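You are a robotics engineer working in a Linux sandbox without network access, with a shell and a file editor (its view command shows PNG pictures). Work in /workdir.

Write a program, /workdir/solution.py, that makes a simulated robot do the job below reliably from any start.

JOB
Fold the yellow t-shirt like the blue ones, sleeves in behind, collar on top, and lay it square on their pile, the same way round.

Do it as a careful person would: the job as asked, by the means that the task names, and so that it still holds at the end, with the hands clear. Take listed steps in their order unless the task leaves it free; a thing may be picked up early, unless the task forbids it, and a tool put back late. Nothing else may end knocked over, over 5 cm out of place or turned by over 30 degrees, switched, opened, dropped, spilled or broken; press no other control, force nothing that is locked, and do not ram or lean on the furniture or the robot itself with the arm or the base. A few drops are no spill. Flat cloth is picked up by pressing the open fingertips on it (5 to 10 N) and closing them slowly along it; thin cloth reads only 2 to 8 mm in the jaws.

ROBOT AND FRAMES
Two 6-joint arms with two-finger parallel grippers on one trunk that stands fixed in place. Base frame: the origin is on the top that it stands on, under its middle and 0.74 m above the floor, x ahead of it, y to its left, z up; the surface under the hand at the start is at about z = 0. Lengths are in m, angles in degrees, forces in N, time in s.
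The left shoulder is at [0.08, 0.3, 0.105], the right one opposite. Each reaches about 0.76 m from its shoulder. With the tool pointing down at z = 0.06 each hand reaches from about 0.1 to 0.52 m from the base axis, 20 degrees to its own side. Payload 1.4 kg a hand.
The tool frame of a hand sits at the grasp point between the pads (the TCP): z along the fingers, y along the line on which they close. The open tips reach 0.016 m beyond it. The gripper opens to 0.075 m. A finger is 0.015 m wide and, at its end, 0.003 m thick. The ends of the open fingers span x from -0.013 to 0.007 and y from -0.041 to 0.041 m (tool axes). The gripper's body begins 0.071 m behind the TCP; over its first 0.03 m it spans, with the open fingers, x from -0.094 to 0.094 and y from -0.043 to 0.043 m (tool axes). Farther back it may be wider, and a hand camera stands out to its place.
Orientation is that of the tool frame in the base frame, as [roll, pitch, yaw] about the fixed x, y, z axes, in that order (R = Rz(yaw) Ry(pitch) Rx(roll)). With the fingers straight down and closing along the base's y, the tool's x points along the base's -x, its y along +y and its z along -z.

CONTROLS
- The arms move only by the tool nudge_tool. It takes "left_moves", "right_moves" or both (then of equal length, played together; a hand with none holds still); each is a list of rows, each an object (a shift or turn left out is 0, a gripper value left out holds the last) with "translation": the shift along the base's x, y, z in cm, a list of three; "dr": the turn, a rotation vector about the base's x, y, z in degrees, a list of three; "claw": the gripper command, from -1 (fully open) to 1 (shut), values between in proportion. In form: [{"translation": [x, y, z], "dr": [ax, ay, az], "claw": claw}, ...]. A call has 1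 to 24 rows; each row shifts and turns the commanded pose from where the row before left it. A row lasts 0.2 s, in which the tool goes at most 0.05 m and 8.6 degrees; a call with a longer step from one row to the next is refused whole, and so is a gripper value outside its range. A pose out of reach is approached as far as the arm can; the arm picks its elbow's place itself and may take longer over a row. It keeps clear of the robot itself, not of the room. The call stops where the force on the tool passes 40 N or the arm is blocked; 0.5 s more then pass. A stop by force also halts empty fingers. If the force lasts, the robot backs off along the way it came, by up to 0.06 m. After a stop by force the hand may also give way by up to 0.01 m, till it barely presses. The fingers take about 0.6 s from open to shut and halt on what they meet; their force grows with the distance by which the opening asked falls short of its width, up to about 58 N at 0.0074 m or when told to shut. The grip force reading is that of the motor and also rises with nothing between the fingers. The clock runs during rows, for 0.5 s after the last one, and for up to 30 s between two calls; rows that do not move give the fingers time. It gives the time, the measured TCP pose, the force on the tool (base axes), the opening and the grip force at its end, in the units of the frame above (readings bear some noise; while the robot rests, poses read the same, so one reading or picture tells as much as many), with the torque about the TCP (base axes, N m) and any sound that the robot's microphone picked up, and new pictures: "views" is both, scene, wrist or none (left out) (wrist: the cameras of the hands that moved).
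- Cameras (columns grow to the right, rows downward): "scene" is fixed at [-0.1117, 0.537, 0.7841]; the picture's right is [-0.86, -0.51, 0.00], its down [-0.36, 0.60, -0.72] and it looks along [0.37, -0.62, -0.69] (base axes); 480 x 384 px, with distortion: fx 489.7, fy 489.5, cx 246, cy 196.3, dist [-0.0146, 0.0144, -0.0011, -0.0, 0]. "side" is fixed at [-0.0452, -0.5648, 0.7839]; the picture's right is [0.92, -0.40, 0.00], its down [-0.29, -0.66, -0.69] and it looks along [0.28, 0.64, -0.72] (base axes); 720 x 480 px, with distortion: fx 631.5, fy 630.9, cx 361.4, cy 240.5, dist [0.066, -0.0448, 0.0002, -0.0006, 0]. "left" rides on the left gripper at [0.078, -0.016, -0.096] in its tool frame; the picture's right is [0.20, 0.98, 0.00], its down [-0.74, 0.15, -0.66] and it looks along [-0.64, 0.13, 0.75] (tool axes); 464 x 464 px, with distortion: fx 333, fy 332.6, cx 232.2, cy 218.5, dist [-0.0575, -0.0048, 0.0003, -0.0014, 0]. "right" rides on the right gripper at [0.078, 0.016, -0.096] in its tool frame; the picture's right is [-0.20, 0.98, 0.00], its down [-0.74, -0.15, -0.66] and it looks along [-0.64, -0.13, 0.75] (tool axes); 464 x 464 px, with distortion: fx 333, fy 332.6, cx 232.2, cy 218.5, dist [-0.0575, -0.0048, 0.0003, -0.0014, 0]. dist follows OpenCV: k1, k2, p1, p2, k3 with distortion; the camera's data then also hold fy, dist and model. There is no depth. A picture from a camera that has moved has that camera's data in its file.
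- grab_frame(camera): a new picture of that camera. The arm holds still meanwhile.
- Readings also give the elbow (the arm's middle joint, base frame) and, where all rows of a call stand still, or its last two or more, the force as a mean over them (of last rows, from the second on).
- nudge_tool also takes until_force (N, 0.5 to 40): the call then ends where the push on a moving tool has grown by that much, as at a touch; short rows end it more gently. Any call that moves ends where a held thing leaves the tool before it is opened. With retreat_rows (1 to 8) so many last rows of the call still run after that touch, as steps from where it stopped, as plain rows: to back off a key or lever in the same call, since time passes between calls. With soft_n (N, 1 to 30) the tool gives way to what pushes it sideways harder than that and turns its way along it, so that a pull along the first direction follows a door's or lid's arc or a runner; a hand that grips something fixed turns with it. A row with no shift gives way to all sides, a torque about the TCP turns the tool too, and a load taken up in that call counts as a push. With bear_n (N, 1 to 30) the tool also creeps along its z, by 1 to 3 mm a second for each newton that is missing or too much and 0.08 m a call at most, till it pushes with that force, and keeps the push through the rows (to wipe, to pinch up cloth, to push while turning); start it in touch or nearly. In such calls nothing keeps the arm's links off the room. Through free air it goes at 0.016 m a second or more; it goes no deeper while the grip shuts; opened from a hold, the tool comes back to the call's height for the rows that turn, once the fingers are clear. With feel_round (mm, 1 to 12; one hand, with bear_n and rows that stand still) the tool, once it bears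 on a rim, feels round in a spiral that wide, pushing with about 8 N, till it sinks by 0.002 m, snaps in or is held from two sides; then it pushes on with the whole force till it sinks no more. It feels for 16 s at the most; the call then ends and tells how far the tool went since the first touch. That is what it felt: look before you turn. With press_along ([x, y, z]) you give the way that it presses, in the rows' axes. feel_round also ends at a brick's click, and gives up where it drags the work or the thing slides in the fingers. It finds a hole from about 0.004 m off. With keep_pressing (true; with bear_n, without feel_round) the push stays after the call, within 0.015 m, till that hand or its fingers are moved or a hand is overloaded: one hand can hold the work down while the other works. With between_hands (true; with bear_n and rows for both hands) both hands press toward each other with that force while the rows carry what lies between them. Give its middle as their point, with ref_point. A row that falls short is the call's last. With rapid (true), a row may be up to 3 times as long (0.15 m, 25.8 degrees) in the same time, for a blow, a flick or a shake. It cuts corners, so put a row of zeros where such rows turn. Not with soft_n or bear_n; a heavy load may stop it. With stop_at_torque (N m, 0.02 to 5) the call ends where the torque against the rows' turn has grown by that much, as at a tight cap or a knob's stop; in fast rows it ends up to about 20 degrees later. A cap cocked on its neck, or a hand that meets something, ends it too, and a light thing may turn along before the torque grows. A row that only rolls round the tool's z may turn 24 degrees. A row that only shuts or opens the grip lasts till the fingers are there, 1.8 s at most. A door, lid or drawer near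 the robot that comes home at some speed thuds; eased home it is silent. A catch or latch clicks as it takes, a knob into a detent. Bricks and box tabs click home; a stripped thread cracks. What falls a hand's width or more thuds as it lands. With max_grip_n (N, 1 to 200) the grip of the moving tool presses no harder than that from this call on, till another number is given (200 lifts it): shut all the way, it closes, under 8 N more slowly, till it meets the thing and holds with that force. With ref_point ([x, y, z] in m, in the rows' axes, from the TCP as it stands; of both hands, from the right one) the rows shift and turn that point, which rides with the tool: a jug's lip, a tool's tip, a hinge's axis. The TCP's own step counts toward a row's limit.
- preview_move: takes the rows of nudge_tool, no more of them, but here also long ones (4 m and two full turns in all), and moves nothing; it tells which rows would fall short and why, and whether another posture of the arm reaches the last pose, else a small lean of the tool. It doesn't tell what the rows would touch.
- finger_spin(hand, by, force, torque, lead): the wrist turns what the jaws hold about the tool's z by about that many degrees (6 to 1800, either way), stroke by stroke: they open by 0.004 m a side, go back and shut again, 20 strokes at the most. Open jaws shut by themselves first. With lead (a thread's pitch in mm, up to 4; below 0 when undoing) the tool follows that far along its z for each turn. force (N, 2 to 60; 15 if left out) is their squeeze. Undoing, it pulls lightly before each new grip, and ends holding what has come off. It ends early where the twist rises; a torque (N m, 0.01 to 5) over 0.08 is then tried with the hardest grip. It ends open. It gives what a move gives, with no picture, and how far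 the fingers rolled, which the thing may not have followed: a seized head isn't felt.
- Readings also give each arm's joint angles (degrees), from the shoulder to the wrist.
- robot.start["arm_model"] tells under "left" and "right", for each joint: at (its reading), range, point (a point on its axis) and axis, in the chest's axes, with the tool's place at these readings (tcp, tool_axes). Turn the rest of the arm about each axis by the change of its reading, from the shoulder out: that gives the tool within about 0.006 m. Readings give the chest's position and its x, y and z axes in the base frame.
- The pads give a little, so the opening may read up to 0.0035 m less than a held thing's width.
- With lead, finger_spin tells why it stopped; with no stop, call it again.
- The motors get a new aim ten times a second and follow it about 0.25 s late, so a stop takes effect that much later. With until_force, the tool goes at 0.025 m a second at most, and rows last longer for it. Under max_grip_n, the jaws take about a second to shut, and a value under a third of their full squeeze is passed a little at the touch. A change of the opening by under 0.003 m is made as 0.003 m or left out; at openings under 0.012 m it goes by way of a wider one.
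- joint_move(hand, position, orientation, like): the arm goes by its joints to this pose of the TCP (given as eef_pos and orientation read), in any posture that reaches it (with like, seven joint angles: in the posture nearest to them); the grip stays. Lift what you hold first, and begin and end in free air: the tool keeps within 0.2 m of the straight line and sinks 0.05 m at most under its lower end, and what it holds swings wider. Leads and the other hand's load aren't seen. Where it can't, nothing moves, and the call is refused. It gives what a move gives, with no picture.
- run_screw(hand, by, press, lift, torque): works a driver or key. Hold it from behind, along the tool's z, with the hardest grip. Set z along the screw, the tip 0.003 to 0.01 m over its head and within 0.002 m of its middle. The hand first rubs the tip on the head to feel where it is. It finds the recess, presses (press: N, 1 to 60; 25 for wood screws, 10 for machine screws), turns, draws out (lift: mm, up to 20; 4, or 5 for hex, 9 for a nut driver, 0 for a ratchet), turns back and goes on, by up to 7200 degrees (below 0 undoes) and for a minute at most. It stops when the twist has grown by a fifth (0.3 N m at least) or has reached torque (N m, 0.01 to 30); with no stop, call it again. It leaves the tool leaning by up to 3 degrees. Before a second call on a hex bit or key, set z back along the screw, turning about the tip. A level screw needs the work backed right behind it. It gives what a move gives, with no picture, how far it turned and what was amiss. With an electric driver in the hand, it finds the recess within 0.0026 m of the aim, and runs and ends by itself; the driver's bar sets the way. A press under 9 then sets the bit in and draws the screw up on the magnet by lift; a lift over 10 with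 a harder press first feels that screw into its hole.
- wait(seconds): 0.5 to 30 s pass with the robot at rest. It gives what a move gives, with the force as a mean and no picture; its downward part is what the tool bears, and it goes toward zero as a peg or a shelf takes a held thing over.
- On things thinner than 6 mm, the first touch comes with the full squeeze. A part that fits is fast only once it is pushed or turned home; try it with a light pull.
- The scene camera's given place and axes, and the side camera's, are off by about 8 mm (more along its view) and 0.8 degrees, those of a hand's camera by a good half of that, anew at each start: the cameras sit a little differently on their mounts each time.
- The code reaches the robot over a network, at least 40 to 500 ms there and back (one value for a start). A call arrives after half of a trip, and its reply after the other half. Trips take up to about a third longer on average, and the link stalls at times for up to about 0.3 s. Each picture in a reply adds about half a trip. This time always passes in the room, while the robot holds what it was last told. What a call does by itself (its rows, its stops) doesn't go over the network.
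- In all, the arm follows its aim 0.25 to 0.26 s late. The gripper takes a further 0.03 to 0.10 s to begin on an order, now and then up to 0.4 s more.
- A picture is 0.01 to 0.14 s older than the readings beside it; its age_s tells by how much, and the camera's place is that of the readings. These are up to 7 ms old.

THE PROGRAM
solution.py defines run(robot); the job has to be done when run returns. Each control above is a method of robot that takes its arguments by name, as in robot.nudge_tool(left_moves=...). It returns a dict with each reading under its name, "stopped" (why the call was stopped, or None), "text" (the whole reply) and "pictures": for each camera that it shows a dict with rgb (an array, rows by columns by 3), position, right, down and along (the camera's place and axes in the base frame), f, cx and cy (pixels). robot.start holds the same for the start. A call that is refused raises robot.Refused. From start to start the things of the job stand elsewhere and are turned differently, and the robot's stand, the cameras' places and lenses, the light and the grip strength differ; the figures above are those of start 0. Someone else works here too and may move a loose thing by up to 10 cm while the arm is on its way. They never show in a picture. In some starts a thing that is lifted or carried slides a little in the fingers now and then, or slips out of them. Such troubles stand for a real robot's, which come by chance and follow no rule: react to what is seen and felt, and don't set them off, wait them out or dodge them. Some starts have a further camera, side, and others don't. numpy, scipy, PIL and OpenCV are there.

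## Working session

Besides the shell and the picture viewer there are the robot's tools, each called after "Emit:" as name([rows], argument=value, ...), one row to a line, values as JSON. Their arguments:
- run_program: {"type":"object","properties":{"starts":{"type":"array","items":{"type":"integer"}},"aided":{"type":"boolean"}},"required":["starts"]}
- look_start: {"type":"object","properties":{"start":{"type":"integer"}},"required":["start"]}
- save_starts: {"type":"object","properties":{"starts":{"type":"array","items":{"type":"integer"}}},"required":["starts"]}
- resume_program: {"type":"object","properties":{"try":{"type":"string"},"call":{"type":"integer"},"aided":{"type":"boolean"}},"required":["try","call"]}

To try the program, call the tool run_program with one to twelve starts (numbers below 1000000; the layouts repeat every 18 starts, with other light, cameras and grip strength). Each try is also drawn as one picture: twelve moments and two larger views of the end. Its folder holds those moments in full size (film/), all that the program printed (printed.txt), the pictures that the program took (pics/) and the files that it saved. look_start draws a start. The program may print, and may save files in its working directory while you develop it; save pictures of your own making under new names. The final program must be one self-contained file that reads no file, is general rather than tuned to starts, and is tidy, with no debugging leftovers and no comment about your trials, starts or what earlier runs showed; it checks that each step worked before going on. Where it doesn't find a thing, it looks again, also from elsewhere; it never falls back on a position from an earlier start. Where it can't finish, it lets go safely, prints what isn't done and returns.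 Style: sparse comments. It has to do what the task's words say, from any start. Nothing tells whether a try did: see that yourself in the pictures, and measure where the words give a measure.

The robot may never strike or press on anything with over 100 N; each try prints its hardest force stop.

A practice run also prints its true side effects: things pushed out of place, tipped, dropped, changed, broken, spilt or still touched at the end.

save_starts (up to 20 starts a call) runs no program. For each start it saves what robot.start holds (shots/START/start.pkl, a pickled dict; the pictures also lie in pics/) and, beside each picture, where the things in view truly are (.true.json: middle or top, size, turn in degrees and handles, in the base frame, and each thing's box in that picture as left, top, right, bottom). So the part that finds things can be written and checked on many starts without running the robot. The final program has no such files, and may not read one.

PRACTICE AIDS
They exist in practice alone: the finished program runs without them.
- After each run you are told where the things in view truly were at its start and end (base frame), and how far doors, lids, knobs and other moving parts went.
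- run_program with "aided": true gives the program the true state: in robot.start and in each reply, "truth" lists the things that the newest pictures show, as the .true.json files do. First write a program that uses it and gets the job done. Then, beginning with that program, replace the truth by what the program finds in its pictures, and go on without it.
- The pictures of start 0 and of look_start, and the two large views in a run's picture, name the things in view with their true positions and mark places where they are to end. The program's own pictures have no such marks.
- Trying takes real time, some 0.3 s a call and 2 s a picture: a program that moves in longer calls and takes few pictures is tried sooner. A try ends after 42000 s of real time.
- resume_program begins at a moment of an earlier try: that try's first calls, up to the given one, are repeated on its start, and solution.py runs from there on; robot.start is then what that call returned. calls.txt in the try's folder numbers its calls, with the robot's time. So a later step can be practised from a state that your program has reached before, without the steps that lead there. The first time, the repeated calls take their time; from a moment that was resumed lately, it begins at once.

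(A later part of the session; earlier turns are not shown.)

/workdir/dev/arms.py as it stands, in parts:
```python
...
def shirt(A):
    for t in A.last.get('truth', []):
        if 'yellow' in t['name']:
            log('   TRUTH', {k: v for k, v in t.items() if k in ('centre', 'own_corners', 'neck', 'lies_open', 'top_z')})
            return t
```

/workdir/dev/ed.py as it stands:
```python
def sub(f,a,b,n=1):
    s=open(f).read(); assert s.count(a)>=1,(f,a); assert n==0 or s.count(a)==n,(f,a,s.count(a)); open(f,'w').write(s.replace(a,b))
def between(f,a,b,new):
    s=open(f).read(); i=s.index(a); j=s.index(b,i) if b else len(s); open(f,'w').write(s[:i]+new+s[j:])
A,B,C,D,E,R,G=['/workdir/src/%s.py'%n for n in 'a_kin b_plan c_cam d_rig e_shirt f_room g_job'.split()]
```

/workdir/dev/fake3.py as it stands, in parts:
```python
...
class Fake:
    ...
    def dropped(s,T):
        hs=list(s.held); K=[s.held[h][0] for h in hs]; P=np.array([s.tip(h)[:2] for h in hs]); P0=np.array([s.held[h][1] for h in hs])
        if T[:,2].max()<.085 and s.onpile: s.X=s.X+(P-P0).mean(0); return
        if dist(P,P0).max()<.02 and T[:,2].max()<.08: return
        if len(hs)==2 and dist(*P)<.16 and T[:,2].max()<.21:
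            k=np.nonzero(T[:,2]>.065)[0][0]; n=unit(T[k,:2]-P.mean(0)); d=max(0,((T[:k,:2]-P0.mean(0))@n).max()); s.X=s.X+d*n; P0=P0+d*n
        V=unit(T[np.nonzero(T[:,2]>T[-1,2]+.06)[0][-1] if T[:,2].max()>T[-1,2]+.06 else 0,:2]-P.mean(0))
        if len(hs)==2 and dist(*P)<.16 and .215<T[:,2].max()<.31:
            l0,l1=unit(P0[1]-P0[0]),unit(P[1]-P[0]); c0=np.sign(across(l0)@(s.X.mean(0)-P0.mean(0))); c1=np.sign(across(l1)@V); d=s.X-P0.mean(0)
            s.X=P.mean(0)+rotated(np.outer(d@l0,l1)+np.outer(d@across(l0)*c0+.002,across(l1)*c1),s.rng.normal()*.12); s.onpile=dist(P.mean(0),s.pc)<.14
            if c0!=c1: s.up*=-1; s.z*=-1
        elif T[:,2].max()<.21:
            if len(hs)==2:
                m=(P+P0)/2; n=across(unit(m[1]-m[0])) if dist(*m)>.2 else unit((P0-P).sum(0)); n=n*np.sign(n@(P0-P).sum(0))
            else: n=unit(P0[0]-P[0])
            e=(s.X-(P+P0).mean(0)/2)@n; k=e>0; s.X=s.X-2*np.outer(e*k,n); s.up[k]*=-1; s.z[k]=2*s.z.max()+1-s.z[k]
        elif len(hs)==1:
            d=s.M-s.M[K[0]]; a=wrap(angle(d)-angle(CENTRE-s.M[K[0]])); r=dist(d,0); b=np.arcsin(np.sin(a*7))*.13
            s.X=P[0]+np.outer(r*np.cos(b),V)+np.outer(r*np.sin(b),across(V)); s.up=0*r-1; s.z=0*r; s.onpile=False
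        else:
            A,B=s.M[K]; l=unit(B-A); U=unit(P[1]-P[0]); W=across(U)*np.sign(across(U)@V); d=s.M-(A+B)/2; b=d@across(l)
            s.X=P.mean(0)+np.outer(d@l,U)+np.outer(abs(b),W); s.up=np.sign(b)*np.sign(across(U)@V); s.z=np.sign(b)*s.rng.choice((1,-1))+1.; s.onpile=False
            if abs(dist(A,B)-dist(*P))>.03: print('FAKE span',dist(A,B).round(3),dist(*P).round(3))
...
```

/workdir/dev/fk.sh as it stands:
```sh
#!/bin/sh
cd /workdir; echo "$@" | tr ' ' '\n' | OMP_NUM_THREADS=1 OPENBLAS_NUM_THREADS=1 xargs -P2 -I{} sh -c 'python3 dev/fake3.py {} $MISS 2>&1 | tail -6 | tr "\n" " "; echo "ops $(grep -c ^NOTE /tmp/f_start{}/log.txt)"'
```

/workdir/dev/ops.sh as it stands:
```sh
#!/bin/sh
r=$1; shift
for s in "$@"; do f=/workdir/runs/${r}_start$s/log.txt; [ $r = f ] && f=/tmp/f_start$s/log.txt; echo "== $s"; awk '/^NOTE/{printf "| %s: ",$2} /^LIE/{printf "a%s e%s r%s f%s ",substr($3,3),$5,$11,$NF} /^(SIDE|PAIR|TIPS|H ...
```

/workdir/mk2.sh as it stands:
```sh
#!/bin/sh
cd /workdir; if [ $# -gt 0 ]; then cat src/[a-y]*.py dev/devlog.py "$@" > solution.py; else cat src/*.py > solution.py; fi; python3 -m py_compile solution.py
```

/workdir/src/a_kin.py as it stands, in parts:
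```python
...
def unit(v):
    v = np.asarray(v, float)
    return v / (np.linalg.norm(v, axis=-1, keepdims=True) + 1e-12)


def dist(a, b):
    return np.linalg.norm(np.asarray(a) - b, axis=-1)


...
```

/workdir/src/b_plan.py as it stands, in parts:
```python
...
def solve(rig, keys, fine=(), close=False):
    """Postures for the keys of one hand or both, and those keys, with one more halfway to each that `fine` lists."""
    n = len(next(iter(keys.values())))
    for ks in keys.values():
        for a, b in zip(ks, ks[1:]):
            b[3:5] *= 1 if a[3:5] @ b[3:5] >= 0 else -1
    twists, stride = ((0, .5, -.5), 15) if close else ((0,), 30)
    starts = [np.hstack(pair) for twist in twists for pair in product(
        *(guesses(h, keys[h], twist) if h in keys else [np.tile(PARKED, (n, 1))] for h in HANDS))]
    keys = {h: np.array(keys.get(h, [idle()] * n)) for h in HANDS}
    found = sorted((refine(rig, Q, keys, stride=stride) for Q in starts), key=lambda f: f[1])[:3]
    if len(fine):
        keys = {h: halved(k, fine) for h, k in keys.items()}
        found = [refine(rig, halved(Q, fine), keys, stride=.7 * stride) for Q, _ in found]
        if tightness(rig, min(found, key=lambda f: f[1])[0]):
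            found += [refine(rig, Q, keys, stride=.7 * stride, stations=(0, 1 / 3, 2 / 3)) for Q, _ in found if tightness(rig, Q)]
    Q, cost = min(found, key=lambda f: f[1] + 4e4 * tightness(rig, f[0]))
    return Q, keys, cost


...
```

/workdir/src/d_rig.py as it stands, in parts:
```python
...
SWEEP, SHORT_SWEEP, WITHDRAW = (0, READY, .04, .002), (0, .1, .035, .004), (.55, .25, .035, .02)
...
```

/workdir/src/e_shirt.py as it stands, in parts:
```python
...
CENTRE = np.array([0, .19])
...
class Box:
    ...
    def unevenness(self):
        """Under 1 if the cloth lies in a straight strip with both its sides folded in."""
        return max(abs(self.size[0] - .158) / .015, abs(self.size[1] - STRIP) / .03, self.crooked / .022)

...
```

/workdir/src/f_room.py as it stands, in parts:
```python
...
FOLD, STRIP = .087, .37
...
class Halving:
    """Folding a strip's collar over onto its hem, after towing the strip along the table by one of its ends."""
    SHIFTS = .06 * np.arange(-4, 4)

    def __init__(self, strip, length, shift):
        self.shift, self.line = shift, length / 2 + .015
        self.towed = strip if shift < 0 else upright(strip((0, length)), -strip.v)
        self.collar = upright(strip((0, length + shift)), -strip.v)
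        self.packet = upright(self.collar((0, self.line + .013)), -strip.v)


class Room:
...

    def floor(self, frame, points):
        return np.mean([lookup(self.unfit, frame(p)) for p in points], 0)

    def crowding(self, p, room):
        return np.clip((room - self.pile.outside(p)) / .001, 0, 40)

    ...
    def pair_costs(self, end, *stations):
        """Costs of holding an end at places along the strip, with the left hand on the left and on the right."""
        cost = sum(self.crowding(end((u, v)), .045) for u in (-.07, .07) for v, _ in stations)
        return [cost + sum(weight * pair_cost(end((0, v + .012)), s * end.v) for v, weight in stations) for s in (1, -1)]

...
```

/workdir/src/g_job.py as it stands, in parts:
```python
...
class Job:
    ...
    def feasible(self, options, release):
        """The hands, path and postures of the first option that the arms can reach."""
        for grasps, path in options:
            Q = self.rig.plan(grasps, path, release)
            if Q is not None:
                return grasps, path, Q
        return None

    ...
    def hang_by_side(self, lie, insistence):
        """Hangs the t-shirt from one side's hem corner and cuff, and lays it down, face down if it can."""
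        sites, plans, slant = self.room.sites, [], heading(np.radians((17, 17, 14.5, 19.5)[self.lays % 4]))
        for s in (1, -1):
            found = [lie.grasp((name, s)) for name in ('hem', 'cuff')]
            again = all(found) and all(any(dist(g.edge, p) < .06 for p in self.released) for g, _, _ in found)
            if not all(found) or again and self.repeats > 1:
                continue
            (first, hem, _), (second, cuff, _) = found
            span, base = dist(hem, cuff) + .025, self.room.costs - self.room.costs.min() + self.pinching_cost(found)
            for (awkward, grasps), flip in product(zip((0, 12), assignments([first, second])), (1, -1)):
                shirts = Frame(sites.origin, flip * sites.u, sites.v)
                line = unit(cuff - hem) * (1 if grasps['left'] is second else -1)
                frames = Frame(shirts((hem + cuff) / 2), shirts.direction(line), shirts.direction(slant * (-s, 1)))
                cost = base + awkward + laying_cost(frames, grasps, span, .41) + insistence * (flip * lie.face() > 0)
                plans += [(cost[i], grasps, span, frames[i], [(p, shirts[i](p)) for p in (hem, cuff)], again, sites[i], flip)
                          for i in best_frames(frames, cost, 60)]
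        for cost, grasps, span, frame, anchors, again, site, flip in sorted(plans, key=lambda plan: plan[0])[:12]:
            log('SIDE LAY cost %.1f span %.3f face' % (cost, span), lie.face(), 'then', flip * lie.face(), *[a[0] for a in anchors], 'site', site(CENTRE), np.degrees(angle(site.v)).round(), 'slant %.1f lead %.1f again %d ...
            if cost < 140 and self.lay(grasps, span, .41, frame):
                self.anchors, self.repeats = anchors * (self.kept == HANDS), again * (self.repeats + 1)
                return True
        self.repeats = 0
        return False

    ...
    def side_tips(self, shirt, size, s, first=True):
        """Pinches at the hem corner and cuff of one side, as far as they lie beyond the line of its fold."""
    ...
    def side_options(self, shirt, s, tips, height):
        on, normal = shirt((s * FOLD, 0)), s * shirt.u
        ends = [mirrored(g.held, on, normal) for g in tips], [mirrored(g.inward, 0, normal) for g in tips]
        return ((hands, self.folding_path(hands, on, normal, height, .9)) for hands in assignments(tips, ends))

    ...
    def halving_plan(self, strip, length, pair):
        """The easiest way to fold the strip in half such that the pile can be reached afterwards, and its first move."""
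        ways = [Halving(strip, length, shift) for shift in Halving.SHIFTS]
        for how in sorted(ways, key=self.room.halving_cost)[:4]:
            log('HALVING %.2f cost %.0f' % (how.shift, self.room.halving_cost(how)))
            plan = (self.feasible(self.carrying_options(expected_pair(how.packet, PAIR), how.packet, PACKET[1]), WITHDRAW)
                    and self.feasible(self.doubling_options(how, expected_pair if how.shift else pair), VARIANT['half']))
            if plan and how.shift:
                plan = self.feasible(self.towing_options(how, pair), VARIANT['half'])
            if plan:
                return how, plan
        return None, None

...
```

```bash
cd /workdir && for s in 219 225 228 216 229 232 240 245 249 236 242 248; do f=runs/019_start$s/log.txt; echo "$s $(grep ^NOTE $f | tail -1 | cut -d' ' -f2,8) first $(grep ^NOTE $f | head -1 | cut -d' ' -f8) $(awk '/ t=.* n=/{gsub(/\+ */,"+"); split($2,a,/[+s]/); w+=a[2]; T=$1; t=$3} END{print "wall",T,"incalls",w,t}' $f)"; done; sed -n 30,60p runs/019_start236/log.txt | cut -c1-200
```

```text
219 31 194 first 33 wall 10098 incalls 9835 t=1021.0
225 11 94 first 32 wall 4965 incalls 4813 t=421.1
228 17 131 first 33 wall 6367 incalls 6146 t=599.1
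216 34 226 first 34 wall 10621 incalls 10319 t=1162.4
229 13 98 first 31 wall 5462 incalls 5308 t=464.7
232 31 270 first 33 wall 9370 incalls 8995 t=1131.3
240 31 187 first 33 wall 9893 incalls 9628 t=1061.0
245 29 161 first 32 wall 9984 incalls 9760 t=1099.7
249 19 114 first 33 wall 6442 incalls 6258 t=647.9
236 19 136 first 36 wall 7088 incalls 6879 t=642.7
242 39 227 first 34 wall 10661 incalls 10351 t=1230.8
248 37 228 first 35 wall 11058 incalls 10752 t=1217.2
   521 + 40s t=92.7 n=24 l [0.272 0.399 0.308] F[2 0 2] op 0.0750 0 r [ 0.276 -0.22   0.052] F[-3  1  1] op 0.0453 0 
   561 +134s t=95.8 n=12 l [0.272 0.399 0.308] F[1 0 2] op 0.0750 0 r [ 0.272 -0.217  0.037] F[ 0 -1 -1] op 0.0000 40 
MISSED
   694 + 64s t=97.2 n=1 l [0.272 0.399 0.308] F[1 0 0] op 0.0750 0 r [ 0.272 -0.218  0.039] F[ 0  0 -1] op 0.0749 0 
   758 + 49s t=98.6 n=4 l [0.274 0.403 0.309] F[-1  0 -3] op 0.0750 0 r [ 0.272 -0.216  0.129] F[0 0 0] op 0.0749 0 
   808 + 17s t=104.2 n=24 l [0.109 0.103 0.413] F[ 1  0 -2] op 0.0750 0 r [ 0.208 -0.089  0.387] F[ 0  0 -2] op 0.0749 0 
   826 + 10s t=107.4 n=7 l [0.223 0.111 0.4  ] F[-1 -2 -1] op 0.0750 0 r [ 0.29  -0.084  0.343] F[-1  0 -3] op 0.0749 0 
PILE score 0.51  moved [0.001 0.001] turn 0
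NOTE 2 views 4 hidden 0 cpu 44 (0.26, 0.072)
LIE area 0.029 error 23.2 flap 0.44 wrinkles 96 rough 7.38 size [0.944 0.921] at [ 0.224 -0.186] 134.0 print 0 face 0
LAY span 0.000 cost 0.1
plan {'right': (array([ 0.372, -0.159]), 165.0)} cost 32 faults [ 0.01  0.01  0.    0.    0.1   0.25 -2.62] at 14 OK
   838 + 22s t=115.2 n=24 l [0.286 0.351 0.314] F[ 1 -1  2] op 0.0750 0 r [ 0.349 -0.143  0.142] F[2 1 2] op 0.0449 0 
   860 + 13s t=117.1 n=6 l [0.272 0.401 0.309] F[ 2 -1  2] op 0.0750 0 r [ 0.368 -0.152  0.052] F[0 1 1] op 0.0449 0 
   873 +141s t=120.2 n=12 l [0.272 0.401 0.308] F[0 0 1] op 0.0750 0 r [ 0.358 -0.155  0.034] F[-4 -3 -2] op 0.0036 35 
  1013 +211s t=125.7 n=24 l [0.272 0.401 0.308] F[1 0 2] op 0.0750 0 r [0.18  0.071 0.388] F[-1  6  5] op 0.0030 56 
  1225 +119s t=130.1 n=19 l [0.272 0.401 0.308] F[ 0 -2  1] op 0.0750 0 r [ 0.267 -0.295  0.033] F[0 1 2] op 0.0029 56 
  1344 + 61s t=132.6 n=9 l [0.272 0.401 0.308] F[ 1 -1  1] op 0.0750 0 r [ 0.269 -0.335  0.116] F[-1  0 -3] op 0.0447 0 
  1405 + 14s t=138.7 n=24 l [0.095 0.1   0.403] F[-2 -2 -3] op 0.0750 0 r [ 0.209 -0.09   0.388] F[-1  0 -3] op 0.0750 0 
  1419 +  4s t=139.7 n=2 l [0.095 0.1   0.403] F[ 0 -1 -2] op 0.0750 0 r [ 0.209 -0.09   0.388] F[ 1  0 -2] op 0.0750 0 
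  1425 +  9s t=143.1 n=8 l [0.17  0.08  0.412] F[-2 -1 -3] op 0.0750 0 r [ 0.178 -0.005  0.34 ] F[ 0 -1 -3] op 0.0750 0 
PILE score 0.54  moved [ 0.001 -0.001] turn -0
NOTE 3 views 4 hidden 0 cpu 49 (0.44, 0.038)
LIE area 0.052 error 10.5 flap 0.56 wrinkles 37 rough 7.98 size [0.943 0.976] at [ 0.153 -0.172] -62.0 print 0 face 0
TIPS length 0.401
LAY span 0.398 cost 3.4
plan {'left': (array([0.174, 0.058]), -99.0), 'right': (array([ 0.26 , -0.334]), 82.0)} cost 21 faults [ 0.    0.01  0.01  0.    0.13  0.17 -2.55] at 0 OK
  1437 + 18s t=150.0 n=17 l [0.174 0.05  0.057] F[ 0 -1  2] op 0.0450 0 r [ 0.266 -0.322  0.053] F[-1  0  2] op 0.0450 0 
  1456 +136s t=153.0 n=12 l [0.174 0.046 0.04 ] F[ 1  0 -3] op 0.0027 55 r [ 0.264 -0.315  0.037] F[-1 -2 -2] op 0.0027 56 
  1591 +220s t=158.5 n=24 l [0.465 0.18  0.089] F[-6  0 -3] op 0.0027 55 r [ 0.47  -0.21   0.084] F[-6  1 -2] op 0.0027 56 
  1811 + 44s t=160.1 n=4 l [0.531 0.175 0.041] F[-8  0  0] op 0.0027 55 r [ 0.54  -0.206  0.035] F[4 3 2] op 0.0027 56 
```

```bash
cd /workdir && cat > /tmp/e.py <<'EOF'
exec(open('dev/ed.py').read())
sub(B,'''    twists, stride = ((0, .5, -.5), 15) if close else ((0,), 30)
    starts = [np.hstack(pair) for twist in twists for pair in product(''','''    stride = 15 if close else 30
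    starts = [np.hstack(pair) for twist in (0, .5, -.5) for pair in product(''')
sub(B,"key=lambda f: f[1])[:3]","key=lambda f: f[1])[:4]")
sub(R,'''    def floor(self''','''    def avoid(self, shirt):
        self.costs += 20 * (dist(self.sites(CENTRE), shirt(CENTRE)) + .2 * dist(self.sites.v, shirt.v) < .06)

    def floor(self''')
sub(G,'''        for s in (1, -1):
            tips = self.side_tips(shirt, lie.size, s)
            if len(tips) < 2 or not self.feasible(self.side_options(shirt, s, tips, .015), SWEEP):
                return False
        return all(self.halving_plan(shirt, STRIP, expected_pair))
''','''        sides = {s: self.side_tips(shirt, lie.size, s) for s in (1, -1)}
        if all(len(tips) == 2 and self.feasible(self.side_options(shirt, s, tips, .015), SWEEP) for s, tips in sides.items()):
            if all(self.halving_plan(shirt, STRIP, expected_pair)):
                return True
        self.room.avoid(shirt)
        return False
''')
EOF
python3 /tmp/e.py; export OMP_NUM_THREADS=1 OPENBLAS_NUM_THREADS=1; time (python3 dev/c70.py 12 2 1 4 5 6 7 9 > /tmp/a.txt 2>&1 & python3 dev/c70.py 8 11 3 10 13 14 15 16 17 > /tmp/b.txt 2>&1; wait); cat /tmp/a.txt /tmp/b.txt
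```

```text
L 12 0 [ 0.29 -0.09]  120 81/72 ok 4 42 |0.00/46 334 105
L 12 1 [ 0.335 -0.09 ]  -45 91/68 ok 6 104 |-0.12/44 189 150 76
L 2 0 [ 0.305 -0.195]  -60 87/67 ok 9 10 |-0.18/38 240 148 74
L 2 1 [ 0.275 -0.105]  120 90/72 ok 4 36 |0.12/39 230 75 42
L 1 0 [0.335 0.18 ]   60 44/29 ok 18 6 |-0.18/26 261 101 36
L 1 1 [ 0.335 -0.225]  -60 59/40 ok 9 21 |-0.24/36 316 86 52
L 4 0 [0.305 0.18 ]   60 66/49 ok 11 9 |-0.18/26 197 90 62
L 4 1 [0.29  0.105] -120 90/75 ok 40 4 |0.12/51 248 76 47
L 5 0 [0.32 0.18]   60 51/33 ok 15 7 |-0.18/27 157 80 42
L 5 1 [0.335 0.03 ]   15 60/50 ok 194 12 |0.00/20 135 77
L 6 0 [0.32  0.195]   60 49/35 ok 13 8 |-0.18/32 142 76 42
L 6 1 [0.335 0.045]   15 50/37 ok 150 19 |0.00/23 144 71
L 7 0 [ 0.305 -0.09 ]  120 66/54 ok 4 26 |0.12/32 158 83 69
L 7 1 [0.305 0.03 ]   90 74/53 ok 7 11 |0.00/26 228 138
L 9 0 [0.32 0.21]   60 49/34 ok 12 9 |-0.24/32 135 105 65
L 9 1 [0.35 0.03]    0 61/51 ok 13 17 |0.00/8 96 |-0.06/83 171 |0.06/100 91 111 68
L 8 0 [0.305 0.21 ]   60 71/48 ok 10 9 |-0.24/37 245 176 135
L 8 1 [0.29 0.  ]  -60 77/59 ok 16 69 |0.00/23 209 175
L 11 0 [0.335 0.12 ]   45 84/62 ok 57 7 |-0.12/41 230 166 52
L 11 1 [0.275 0.09 ] -120 88/75 ok 23 4 |0.12/47 226 73 69
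L 3 0 [ 0.32 -0.18]  -60 76/47 ok 7 17 |-0.18/30 143 158 58
L 3 1 [0.305 0.18 ]   60 82/62 FAIL 
L 10 0 [ 0.335 -0.18 ]  -60 52/38 ok 6 19 |-0.18/35 215 74 40
L 10 1 [ 0.32 -0.15]  105 58/45 ok 7 9 |0.18/43 271 97 56
L 13 0 [ 0.365 -0.15 ] -135 56/44 FAIL 8 429!l1.1
L 13 1 [0.29  0.015]  150 59/46 ok 35 24 |0.00/18 112 59
L 14 0 [0.245 0.   ] -135 56/46 ok 119 5 |0.00/9 256 82
L 14 1 [0.275 0.015]   60 75/60 ok 25 51 |0.00/20 312 111
L 15 0 [ 0.305 -0.09 ]  120 67/54 ok 4 22 |0.12/32 159 76 63
L 15 1 [0.305 0.015]   90 69/58 ok 7 10 |0.00/32 233 118
L 16 0 [0.29  0.015]  150 53/35 ok 38 47 |0.00/20 246 59
L 16 1 [ 0.32 -0.15]  105 56/44 ok 7 9 |0.18/43 246 105 55
L 17 0 [0.245 0.   ]  135 57/38 ok 6 129 |0.00/10 266 87
L 17 1 [ 0.365 -0.12 ]  -45 64/47 ok 6 89 |-0.12/43 249 88 42
real	5m42.878s
user	11m3.605s
sys	0m2.739s
```

```bash
cd /workdir && ./mk2.sh dev/x7.py && time timeout 560 dev/fk.sh 1 4 5 7 10 17 && dev/ops.sh f 1 4 5 7 10 17 | cut -c1-900
```

```text
  File "/workdir/dev/fake3.py", line 76, in dropped     k=np.nonzero(T[:,2]>.065)[0][0]; n=unit(T[k,:2]-P.mean(0)); d=max(0,((T[:k,:2]-P0.mean(0))@n).max()); s.X=s.X+d*n; P0=P0+d*n       ~~~~~~~~~~~~~~~~~~~~~~~~~~^^^ IndexError: index 0 is out of bounds for axis 0 with size 0  START 4 clock 349 cpu 142 u [-0.29   0.076] v [-0.399 -0.007] collar [-0.003 -0.332] up -1.0 top False ops 12
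  File "/workdir/dev/fake3.py", line 76, in dropped     k=np.nonzero(T[:,2]>.065)[0][0]; n=unit(T[k,:2]-P.mean(0)); d=max(0,((T[:k,:2]-P0.mean(0))@n).max()); s.X=s.X+d*n; P0=P0+d*n       ~~~~~~~~~~~~~~~~~~~~~~~~~~^^^ IndexError: index 0 is out of bounds for axis 0 with size 0  START 5 clock 222 cpu 87 u [-0.339 -0.143] v [-0.353  0.037] collar [-0.234 -0.316] up -1.0 top False ops 7
  File "/workdir/dev/fake3.py", line 76, in dropped     k=np.nonzero(T[:,2]>.065)[0][0]; n=unit(T[k,:2]-P.mean(0)); d=max(0,((T[:k,:2]-P0.mean(0))@n).max()); s.X=s.X+d*n; P0=P0+d*n       ~~~~~~~~~~~~~~~~~~~~~~~~~~^^^ IndexError: index 0 is out of bounds for axis 0 with size 0  START 1 clock 1140 cpu 364 u [-0.351 -0.019] v [-0.39   0.015] collar [-0.103 -0.333] up -1.0 top False ops 41
real	9m20.004s
user	0m0.006s
sys	0m0.003s
```

```bash
cd /workdir && pkill -f fake3.py; python3 - <<'EOF'
exec(open('/workdir/dev/ed.py').read())
between('/workdir/dev/fake3.py',"        if len(hs)==2 and dist(*P)<.16 and T[:,2].max()<.21:","        V=unit(","        if len(hs)==2 and dist(*P)<.16 and T[:,2].max()<.066: s.X=s.X+(P-P0).mean(0); return\n")
EOF
dev/ops.sh f 1 4 5 7 10 | cut -c1-1800; grep -A8 -m3 "face -1" /tmp/f_start1/log.txt | grep -v " t=" | cut -c1-220 | tail -20
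```

```text
== 1
| 0: a031 e22.1 r9.66 f0 | 1: a036 e18.5 r9.08 f0 TIPS span0.430 | 2: a090 e3.5 r5.67 f0 SIDE | 3: a119 e2.8 r0.44 f-1 FOLD | 4: (plans 5) FOLD | 5: BOX 0.175 0.371 filled 1.00 jut 0.009 crooked 0.004 wrinkles 0 rough 1.14 HALF | 6: (plans 2) PACKET 0.25  0.069 0.176 0.195 turn 6 filled 1.00 jut 0.008 crooked 0.006 wrinkles 2 rough 0.51 print -0.002  0.052 CARRY | 7: PACKET 0.034 0.003 0.174 0.192 turn -22 filled 0.99 jut 0.017 crooked 0.006 wrinkles 2 rough 1.12 mis 2.37 print -0.002  0.046 UNTIDY the folded t-shirt does not lie neatly on the pile | 8: a037 e19.8 r8.96 f1 | 9: a025 e20.8 r10.30 f0 TIPS | 10: a038 e18.4 r8.90 f0 TIPS span0.430 | 11: a088 e2.7 r5.80 f0 SIDE | 12: a119 e1.8 r0.47 f1 SIDE | 13: a120 e2.2 r0.37 f-1 FOLD | 14: (plans 6) FOLD | 15: BOX 0.179 0.373 filled 1.00 jut 0.007 crooked 0.004 wrinkles 0 rough 1.40 UNTIDY the t-shirt is not folded in half | 16: a068 e9.2 r6.12 f0 PAIR span0.403 | 17: a073 e4.2 r5.94 f0 SIDE | 18: a119 e2.9 r0.35 f-1 FOLD | 19: (plans 6) FOLD | 20: BOX 0.18  0.373 filled 1.00 jut 0.007 crooked 0.007 wrinkles 0 rough 1.48 UNTIDY the t-shirt is not folded in half | 21: a069 e9.1 r5.57 f0 PAIR span0.403 | 22: a075 e1.7 r6.12 f0 SIDE | 23: a119 e2.9 r0.40 f-1 FOLD | 24: (plans 6) FOLD | 25: BOX 0.178 0.373 filled 1.00 jut 0.008 crooked 0.006 wrinkles 0 rough 1.36 UNTIDY the t-shirt is not folded in half | 26: a068 e9.1 r5.55 f0 PAIR span0.404 | 27: a075 e1.8 r6.12 f0 SIDE | 28: a119 e3.0 r0.35 f-1 FOLD | 29: (plans 6) FOLD | 30: BOX 0.178 0.373 filled 1.00 jut 0.008 crooked 0.005 wrinkles 0 rough 1.35 UNTIDY the t-shirt is not folded in half | 31: a068 e9.2 r5.55 f0 PAIR span0.326 | 32: a090 e1.9 r3.34 f1 SIDE | 33: a119 e2.7 r0.40 f-1 FOLD | 34: (plans 6) FOLD | 35: BOX 0.177 0.373 filled 1.00 jut 0.007 crooked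 0.002 wrinkl
== 4
| 0: a031 e23.1 r9.67 f0 | 1: a035 e18.8 r9.26 f0 TIPS span0.424 | 2: a089 e2.3 r5.60 f0 SIDE | 3: a119 e2.1 r0.60 f-1 SIDE | 4: a119 e2.7 r0.32 f-1 FOLD | 5: (plans 6) FOLD | 6: BOX 0.178 0.375 filled 1.00 jut 0.007 crooked 0.008 wrinkles 0 rough 1.33 UNTIDY the t-shirt is not folded in half | 7: a068 e9.3 r6.12 f0 PAIR span0.325 | 8: a089 e1.8 r3.90 f0 SIDE | 9: a119 e2.3 r0.41 f-1 FOLD | 10: (plans 6) FOLD | 11: BOX 0.175 0.375 filled 1.00 jut 0.007 crooked 0.005 wrinkles 0 rough 1.10 
== 5
| 0: a031 e23.1 r9.67 f0 | 1: a036 e18.3 r9.10 f0 TIPS span0.430 | 2: a088 e1.6 r5.61 f0 SIDE | 3: a117 e2.3 r0.88 f1 SIDE | 4: a117 e1.8 r0.68 f-1 FOLD | 5: (plans 6) FOLD | 6: BOX 0.17  0.374 filled 1.00 jut 0.008 crooked 0.006 wrinkles 0 rough 0.82 
== 7
| 0: a031 e23.1 r9.66 f0 | 1: a037 e19.0 r9.05 f0 TIPS span0.430 | 2: a087 e4.5 r5.81 f0 SIDE | 3: a118 e1.9 r0.71 f-1 FOLD | 4: (plans 6) FOLD | 5: BOX 0.177 0.373 filled 1.00 jut 0.007 crooked 0.007 wrinkles 0 rough 1.28 UNTIDY the t-shirt is not folded in half | 6: a067 e9.3 r5.63 f0 PAIR span0.402 | 7: a075 e3.2 r6.12 f0 SIDE | 8: a119 e1.9 r0.57 f-1 FOLD | 9: (plans 6) FOLD | 10: BOX 0.178 0.373 filled 1.00 jut 0.009 crooked 0.008 wrinkles 0 rough 1.34 UNTIDY the t-shirt is not folded in half | 11: a068 e9.2 r5.75 f0 PAIR span0.403 | 12: a075 e1.6 r6.12 f0 SIDE | 13: a119 e1.9 r0.47 f-1 FOLD | 14: (plans 6) FOLD | 15: BOX 0.178 0.373 filled 1.00 jut 0.007 crooked 0.005 wrinkles 0 rough 1.36 UNTIDY the t-shirt is not folded in half | 16: a068 e9.3 r5.59 f0 PAIR span0.403 | 17: a075 e3.2 r6.31 f0 SIDE | 18: a119 e1.9 r0.47 f-1 FOLD | 19: (plans 6) FOLD | 20: BOX 0.179 0.373 filled 1.00 jut 0.007 crooked 0.004 wrinkles 0 rough 1.40 UNTIDY the t-shirt is not folded in half | 21: a068 e9.2 r5.57 f0 PAIR span0.402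 | 22: a075 e1.6 r6.12 f0 SIDE | 23: a119 e2.0 r0.61 f-1 FOLD | 24: (plans 6) FOLD | 25: BOX 0.179 0.373 filled 1.00 jut 0.008 crooked 0.006 wrinkles 0 rough 1.37 UNTIDY the t-shirt is not folded in half | 26: a068 e9.2 r5.59 f0 PAIR span0.403 | 27: a075 e2.9 r6.12 f0 SIDE | 28: a119 e1.9 r0.47 f-1 FOLD | 29: (plans 6) FOLD | 30: BOX 0.179 0.373 filled 1.00 jut 0.007 crooked 0.008 wrinkles 0 rough 1.37 UNTIDY the t-shirt is not folded in half | 31: a068 e9.2 r5.57 f0 PAIR span0.403 | 32: a075 e3.2 r6.12 f0 SIDE | 33: a119 e1.9 r0.59 f-1 FOLD 
== 10
| 0: a031 e23.3 r9.72 f0 | 1: a034 e18.9 r9.28 f0 TIPS span0.421 | 2: a090 e1.6 r5.49 f0 SIDE | 3: a117 e3.5 r0.41 f1 SIDE | 4: a119 e2.5 r0.29 f-1 FOLD | 5: (plans 5) FOLD | 6: BOX 0.176 0.375 filled 1.00 jut 0.007 crooked 0.008 wrinkles 0 rough 1.23 HALF | 7: (plans 2) PACKET -0.041  0.247 0.171 0.193 turn 82 filled 1.00 jut 0.007 crooked 0.007 wrinkles 2 rough 0.44 print -0.003  0.05  CARRY | 8: PACKET -0.008  0.014 0.173 0.191 turn 15 filled 1.00 jut 0.007 crooked 0.007 wrinkles 2 rough 0.48 mis 1.54 print -0.006  0.047 UNTIDY the folded t-shirt does not lie neatly on the pile | 9: a043 e18.3 r8.39 f1 MIDDLE | 10: a019 e20.4 r10.97 f0 TIPS | 11: a040 e18.1 r8.71 f0 TIPS span0.430 | 12: a074 e1.6 r6.91 f0 SIDE | 13: a118 e2.9 r0.37 f-1 FOLD | 14: (plans 5) FOLD | 15: BOX 0.176 0.375 filled 1.00 jut 0.007 crooked 0.005 wrinkles 0 rough 1.21 HALF | 16: (plans 2) PACKET -0.041  0.241 0.169 0.193 turn 83 filled 1.00 jut 0.007 crooked 0.006 wrinkles 2 rough 0.49 print -0.003  0.05  CARRY | 17: 
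--
LIE area 0.120 error 2.2 flap 0.00 wrinkles 0 rough 0.37 size [0.996 0.991] at [0.281 0.094] -120.0 print False face -1
FOLDING COST 63.395482786222345 58.59177229449416
plan {'left': (array([0.262, 0.324]), -62.0), 'right': (array([0.042, 0.118]), -17.0)} cost 37 faults [0.15 0.03 0.02 0.12 0.71 0.25 0.37] at 3 OK
plan {'left': (array([0.5  , 0.186]), 177.0), 'right': (array([ 0.422, -0.1  ]), 135.0)} cost 6 faults [ 0.02  0.    0.    0.01  0.38  0.21 -0.51] at 18 OK
HALVING 0.12 cost 47
plan {'left': (array([0.182, 0.051]), 60.0), 'right': (array([ 0.291, -0.013]), 60.0)} cost 274 faults [0.01 0.02 0.06 0.01 0.68 0.25 0.11] at 26 OK
plan {'left': (array([ 0.078, -0.128]), 60.0), 'right': (array([ 0.187, -0.191]), 60.0)} cost 77 faults [0.1  0.02 0.03 0.11 0.7  0.23 0.65] at 3 OK
plan {'left': (array([ 0.135, -0.029]), 60.0), 'right': (array([ 0.244, -0.093]), 60.0)} cost 46 faults [0.01 0.15 0.03 0.03 0.59 0.28 0.57] at 13 OK
FOLD SIDE 1 [array([0.132, 0.001]), array([0.218, 0.29 ])]
--
LIE area 0.119 error 2.9 flap 0.00 wrinkles 0 rough 0.35 size [0.993 0.993] at [ 0.347 -0.117] -60.0 print False face -1
FOLDING COST 78.90243546980938 58.59177229449416
plan {'left': (array([ 0.136, -0.022]), -1.0), 'right': (array([ 0.206, -0.312]), 43.0)} cost 6 faults [0.   0.01 0.   0.   0.09 0.22 0.01] at 0 OK
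plan {'left': (array([0.374, 0.118]), -121.0), 'right': (array([ 0.584, -0.086]), -160.0)} cost 28 faults [0.01 0.01 0.   0.04 0.67 0.23 0.01] at 1 OK
HALVING -0.12 cost 55
plan {'left': (array([0.325, 0.047]), 120.0), 'right': (array([ 0.216, -0.016]), 120.0)} cost 297 faults [0.03 0.02 0.03 0.02 0.67 0.33 0.3 ] at 12 OK
plan {'left': (array([ 0.429, -0.133]), 120.0), 'right': (array([ 0.319, -0.196]), 120.0)} cost 136 faults [0.03 0.14 0.01 0.11 0.71 0.43 0.31] at 17 OK
plan {'left': (array([0.306, 0.079]), -60.0), 'right': (array([0.197, 0.016]), -60.0)} cost 29 faults [0.01 0.05 0.01 0.02 0.52 0.24 0.21] at 13 OK
FOLD SIDE 1 [array([0.135, 0.002]), array([0.219, 0.288])]
```

```bash
cd /workdir && sed -i 's/abs(self.size\[0\] - .158) \/ .015/abs(self.size[0] - .16) \/ .018/' src/e_shirt.py && ./mk2.sh dev/x7.py && sed -i 's/rng.normal()\*.12); s.onpile/rng.normal()*.04); s.onpile/' dev/fake3.py && time timeout 400 dev/fk.sh 4 7 17 5; dev/ops.sh f 4 7 17 5 | cut -c1-1200
```

```text
neat at 8 done 8 START 7 clock 260 cpu 115 u [-0.09   0.104] v [-0.094  0.122] collar [0.005 0.084] up 1.0 top True ops 9
neat at 8 done 8 START 17 clock 296 cpu 89 u [-0.08   0.104] v [-0.09   0.117] collar [0.012 0.083] up 1.0 top True ops 9
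FAKE span 0.348 0.314 neat at 20 done 20 START 4 clock 586 cpu 255 u [-0.084  0.102] v [-0.096  0.12 ] collar [0.003 0.082] up 1.0 top True ops 21
neat at 9 done 9 START 5 clock 297 cpu 77 u [-0.093  0.104] v [-0.099  0.123] collar [-0.01   0.081] up 1.0 top True ops 10
== 4
| 0: a031 e23.1 r9.67 f0 | 1: a035 e18.8 r9.26 f0 TIPS span0.424 | 2: a089 e2.3 r5.60 f0 SIDE | 3: a119 e2.1 r0.60 f-1 SIDE | 4: a119 e2.7 r0.32 f-1 FOLD | 5: (plans 6) FOLD | 6: BOX 0.178 0.375 filled 1.00 jut 0.007 crooked 0.008 wrinkles 0 rough 0.99 TOW | 7: (plans 3) BOX 0.173 0.371 filled 1.00 jut 0.011 crooked 0.014 wrinkles 0 rough 0.71 TOW | 8: (plans 4) BOX 0.175 0.368 filled 1.00 jut 0.014 crooked 0.020 wrinkles 0 rough 0.89 TOW | 9: (plans 3) BOX 0.173 0.371 filled 1.00 jut 0.011 crooked 0.014 wrinkles 0 rough 0.71 TOW | 10: (plans 4) BOX 0.175 0.368 filled 1.00 jut 0.014 crooked 0.019 wrinkles 0 rough 0.85 TOW | 11: (plans 3) BOX 0.173 0.371 filled 1.00 jut 0.011 crooked 0.014 wrinkles 0 rough 0.72 TOW | 12: (plans 4) UNTIDY the t-shirt is not folded in half | 13: a068 e9.3 r6.12 f0 PAIR span0.323 | 14: a099 e1.9 r2.60 f0 SIDE | 15: a119 e2.8 r0.37 f-1 FOLD | 16: (plans 6) FOLD | 17: BOX 0.175 0.375 filled 1.00 jut 0.007 crooked 0.005 wrinkles 0 rough 0.82 TOW | 18: (plans 3) BOX 0.169 0.37  filled 1.00 jut 0.007 crooked 0.004 wrinkles 0 rough 0.53 HALF | 19: (plans 2) PACKET 0.301 0.032 0.171 0.197 turn -37 filled 1.00 jut 0.006 crooked 0.004 wrinkles 2 rough 0.37 prin
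== 7
| 0: a031 e23.1 r9.66 f0 | 1: a037 e19.0 r9.05 f0 TIPS span0.430 | 2: a087 e4.5 r5.81 f0 SIDE | 3: a118 e1.9 r0.71 f-1 FOLD | 4: (plans 6) FOLD | 5: BOX 0.177 0.373 filled 1.00 jut 0.007 crooked 0.007 wrinkles 0 rough 0.96 TOW | 6: (plans 3) BOX 0.173 0.37  filled 1.00 jut 0.008 crooked 0.006 wrinkles 0 rough 0.74 HALF | 7: (plans 2) PACKET 0.236 0.062 0.177 0.196 turn 5 filled 1.00 jut 0.007 crooked 0.004 wrinkles 2 rough 0.47 print -0.005  0.051 CARRY | 8: PACKET 0.005 0.005 0.17  0.186 turn -2 filled 1.00 jut 0.007 crooked 0.005 wrinkles 2 rough 0.47 mis 0.28 print 0.001 0.046 ON PILE OK 
== 17
| 0: a031 e23.2 r9.70 f0 | 1: a036 e18.4 r9.06 f0 TIPS span0.430 | 2: a075 e1.6 r6.68 f0 SIDE | 3: a118 e3.1 r0.36 f1 SIDE | 4: a117 e2.8 r0.57 f-1 FOLD | 5: (plans 5) FOLD | 6: BOX 0.175 0.371 filled 1.01 jut 0.009 crooked 0.008 wrinkles 0 rough 0.83 HALF | 7: (plans 2) PACKET 0.154 0.245 0.177 0.194 turn 7 filled 1.00 jut 0.006 crooked 0.005 wrinkles 2 rough 0.41 print -0.002  0.051 CARRY | 8: PACKET 0.001 0.011 0.175 0.186 turn 3 filled 1.00 jut 0.006 crooked 0.005 wrinkles 1 rough 0.43 mis 0.56 print -0.     0.044 ON PILE OK 
== 5
| 0: a031 e23.1 r9.67 f0 | 1: a036 e18.3 r9.10 f0 TIPS span0.430 | 2: a088 e1.6 r5.61 f0 SIDE | 3: a117 e2.3 r0.88 f1 SIDE | 4: a117 e1.8 r0.68 f-1 FOLD | 5: (plans 6) FOLD | 6: BOX 0.17  0.374 filled 1.00 jut 0.008 crooked 0.006 wrinkles 0 rough 0.58 TOW | 7: (plans 3) BOX 0.166 0.371 filled 1.00 jut 0.007 crooked 0.008 wrinkles 0 rough 0.35 HALF | 8: (plans 2) PACKET 0.271 0.15  0.173 0.198 turn -4 filled 1.00 jut 0.006 crooked 0.006 wrinkles 2 rough 0.42 print 0.003 0.053 CARRY | 9: PACKET 0.01  0.004 0.175 0.194 turn -7 filled 0.98 jut 0.010 crooked 0.020 wrinkles 2 rough 0.64 mis 0.75 print 0.002 0.051 ON PILE OK 
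real	4m44.619s
user	8m47.002s
sys	0m7.988s
```

```bash
cd /workdir && grep -v " t=" /tmp/f_start4/log.txt | awk '/^NOTE 6 /,/^NOTE 10 /' | cut -c1-230
```

```text
NOTE 6 views 4 hidden 0 cpu 80 (0.23, 0.082)
FOLLOW [-0.002 -0.002] turn -0.00 misfit 0.12
BOX [0.178 0.375] filled 1.00 jut 0.007 crooked 0.008 wrinkles 0 rough 0.99
HALVING -0.18 cost 37
plan {'left': (array([0.179, 0.022]), -136.0), 'right': (array([ 0.265, -0.069]), -136.0)} cost 201 faults [0.02 0.03 0.13 0.04 0.39 0.18 0.3 ] at 32 OK
plan {'left': (array([0.33 , 0.167]), -136.0), 'right': (array([0.417, 0.075]), -136.0)} cost 122 faults [0.04 0.24 0.06 0.03 0.69 0.54 0.39] at 17 OK
plan {'left': (array([0.192, 0.035]), 44.0), 'right': (array([ 0.281, -0.054]), 44.0)} cost 92 faults [0.2  0.06 0.08 0.1  0.47 0.42 0.18] at 13 OK
TOW
PILE score 0.61  moved [0.012 0.   ] turn 8
PILE score 0.66  moved [0.001 0.   ] turn 0
NOTE 7 views 4 hidden 0 cpu 102 (0.23, 0.082)
BOX [0.173 0.371] filled 1.00 jut 0.011 crooked 0.014 wrinkles 0 rough 0.71
HALVING 0.00 cost 20
plan {'left': (array([0.181, 0.021]), -137.0), 'right': (array([ 0.266, -0.072]), -137.0)} cost 206 faults [0.02 0.03 0.14 0.04 0.39 0.18 0.36] at 32 OK
HALVING 0.06 cost 105
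plan {'left': (array([0.225, 0.062]), -137.0), 'right': (array([ 0.31 , -0.031]), -137.0)} cost 219 faults [0.03 0.01 0.01 0.02 0.68 0.16 0.14] at 12 OK
plan {'left': (array([0.377, 0.202]), -137.0), 'right': (array([0.463, 0.109]), -137.0)} cost 124 faults [0.1  0.02 0.02 0.13 0.7  0.25 0.42] at 3 OK
plan {'left': (array([0.339, 0.167]), -137.0), 'right': (array([0.424, 0.074]), -137.0)} cost 62 faults [0.07 0.01 0.02 0.09 0.74 0.21 0.31] at 2 OK
TOW
PILE score 0.64  moved [-0.002 -0.   ] turn 0
NOTE 8 views 4 hidden 0 cpu 117 (0.23, 0.082)
BOX [0.175 0.368] filled 1.00 jut 0.014 crooked 0.020 wrinkles 0 rough 0.89
HALVING -0.06 cost 33
plan {'left': (array([0.179, 0.021]), -136.0), 'right': (array([ 0.266, -0.07 ]), -136.0)} cost 212 faults [0.02 0.02 0.07 0.04 0.39 0.18 0.5 ] at 12 OK
plan {'left': (array([0.328, 0.163]), -136.0), 'right': (array([0.415, 0.072]), -136.0)} cost 111 faults [0.05 0.21 0.1  0.07 0.7  0.52 0.37] at 17 OK
plan {'left': (array([ 0.108, -0.046]), 44.0), 'right': (array([ 0.197, -0.135]), 44.0)} cost 54 faults [0.01 0.05 0.04 0.04 0.64 0.4  0.26] at 13 OK
TOW
PILE score 0.61  moved [0.013 0.001] turn 8
PILE score 0.66  moved [0.002 0.   ] turn 0
NOTE 9 views 4 hidden 0 cpu 136 (0.23, 0.082)
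BOX [0.173 0.371] filled 1.00 jut 0.011 crooked 0.014 wrinkles 0 rough 0.71
HALVING 0.00 cost 20
plan {'left': (array([0.181, 0.021]), -137.0), 'right': (array([ 0.266, -0.072]), -137.0)} cost 214 faults [0.08 0.02 0.03 0.15 0.73 0.19 0.44] at 12 OK
HALVING 0.06 cost 106
plan {'left': (array([0.225, 0.062]), -137.0), 'right': (array([ 0.31 , -0.031]), -137.0)} cost 219 faults [0.03 0.01 0.01 0.02 0.68 0.16 0.14] at 12 OK
plan {'left': (array([0.378, 0.202]), -137.0), 'right': (array([0.463, 0.109]), -137.0)} cost 123 faults [0.1  0.02 0.01 0.14 0.7  0.26 0.34] at 17 OK
plan {'left': (array([0.339, 0.167]), -137.0), 'right': (array([0.424, 0.074]), -137.0)} cost 62 faults [0.07 0.01 0.   0.09 0.74 0.2  0.28] at 2 OK
TOW
PILE score 0.63  moved [ 0.    -0.001] turn 0
NOTE 10 views 4 hidden 0 cpu 155 (0.23, 0.082)
```

```bash
cd /workdir && cat > /tmp/e.py <<'EOF'
exec(open('dev/ed.py').read())
sub(R,"SHIFTS = .06 * np.arange(-4, 4)","SHIFTS = .035 * np.arange(-7, 6)")
sub(R,"self.crowding(end((u, v)), .045)","self.crowding(end((u, v)), .045 if v else .055)")
sub(G,"key=self.room.halving_cost)[:4]","key=self.room.halving_cost)[:6]")
EOF
python3 /tmp/e.py; ./mk2.sh dev/x7.py; export OMP_NUM_THREADS=1 OPENBLAS_NUM_THREADS=1; time (timeout 300 python3 dev/c70.py 12 2 0 8 11 3 > /tmp/a.txt 2>&1 & timeout 300 dev/fk.sh 4; wait); cat /tmp/a.txt;  dev/ops.sh f 4 | cut -c1-1200
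```

```text
neat at 28 done 28 START 4 clock 813 cpu 236 u [-0.083  0.102] v [-0.086  0.12 ] collar [0.009 0.084] up 1.0 top True ops 29
L 12 0 [ 0.26  -0.105]  120 82/65 ok 4 51 |0.14/34 232 84 88
L 12 1 [ 0.335 -0.09 ]  -45 88/63 ok 6 104 |-0.14/39 183 153 164
L 2 0 [ 0.305 -0.195]  -60 85/66 ok 9 10 |-0.21/37 288 123 110
L 2 1 [ 0.275 -0.12 ]  120 88/73 ok 4 41 |0.14/36 228 77 47
L 0 0 [0.305 0.015]   90 121/108 ok 7 10 |0.00/90 187 140
L 0 1 [0.23 0.15] -105 128/108 ok 80 5 |0.00/54 327 149
L 8 0 [0.305 0.21 ]   60 66/41 ok 10 9 |-0.21/31 199 162 103
L 8 1 [ 0.29  -0.015]  -60 78/65 ok 20 58 |0.00/26 208 168
L 11 0 [0.335 0.12 ]   45 81/61 ok 57 7 |-0.11/40 226 91 42
L 11 1 [0.275 0.105] -120 88/73 ok 45 4 |0.14/46 273 74 79
L 3 0 [ 0.305 -0.195]  -60 77/51 ok 10 11 |-0.21/33 157 140 107
L 3 1 [0.305 0.165]   60 82/60 FAIL 
== 4
| 0: a031 e23.1 r9.67 f0 | 1: a035 e18.8 r9.26 f0 TIPS span0.424 | 2: a089 e2.3 r5.60 f0 SIDE | 3: a119 e2.3 r0.61 f-1 SIDE | 4: a120 e2.2 r0.27 f-1 FOLD | 5: (plans 6) FOLD | 6: BOX 0.178 0.373 filled 1.00 jut 0.008 crooked 0.006 wrinkles 0 rough 1.01 TOW | 7: (plans 3) BOX 0.176 0.367 filled 1.00 jut 0.007 crooked 0.007 wrinkles 0 rough 0.89 HALF | 8: (plans 2) PACKET 0.299 0.047 0.177 0.198 turn -22 filled 1.00 jut 0.007 crooked 0.006 wrinkles 3 rough 0.46 print -0.002  0.054 CARRY | 9: PACKET 0.014 0.003 0.183 0.191 turn -5 filled 0.99 jut 0.009 crooked 0.009 wrinkles 2 rough 0.57 mis 1.04 print -0.004  0.05  UNTIDY the folded t-shirt does not lie neatly on the pile | 10: a043 e17.6 r8.30 f-1 MIDDLE | 11: a019 e20.4 r11.05 f0 TIPS | 12: a039 e18.2 r8.76 f0 TIPS span0.430 | 13: a070 e7.2 r6.74 f0 SIDE | 14: a119 e2.1 r0.25 f-1 FOLD | 15: (plans 6) FOLD | 16: BOX 0.182 0.373 filled 1.00 jut 0.007 crooked 0.007 wrinkles 0 rough 1.22 HALF |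 17: (plans 2) PACKET  0.138 -0.259 0.179 0.191 turn 158 filled 1.00 jut 0.008 crooked 0.007 wrinkles 2 rough 0.55 print 0.    0.048 CARRY | 18: PACKET 0.026 0.003 0.187 0.183 turn -5 filled 0.99 jut 0.006 crooked 0.004 wrinkles 2 rough 0.63 mis 
real	3m57.192s
user	6m47.880s
sys	0m4.833s
```

```bash
cd /workdir && ./mk2.sh dev/x7.py && rm -rf dev/src021 && cp -r src dev/src021 && ls runs | tail -3
```

```text
020_start3
020_start5
020_start9
```

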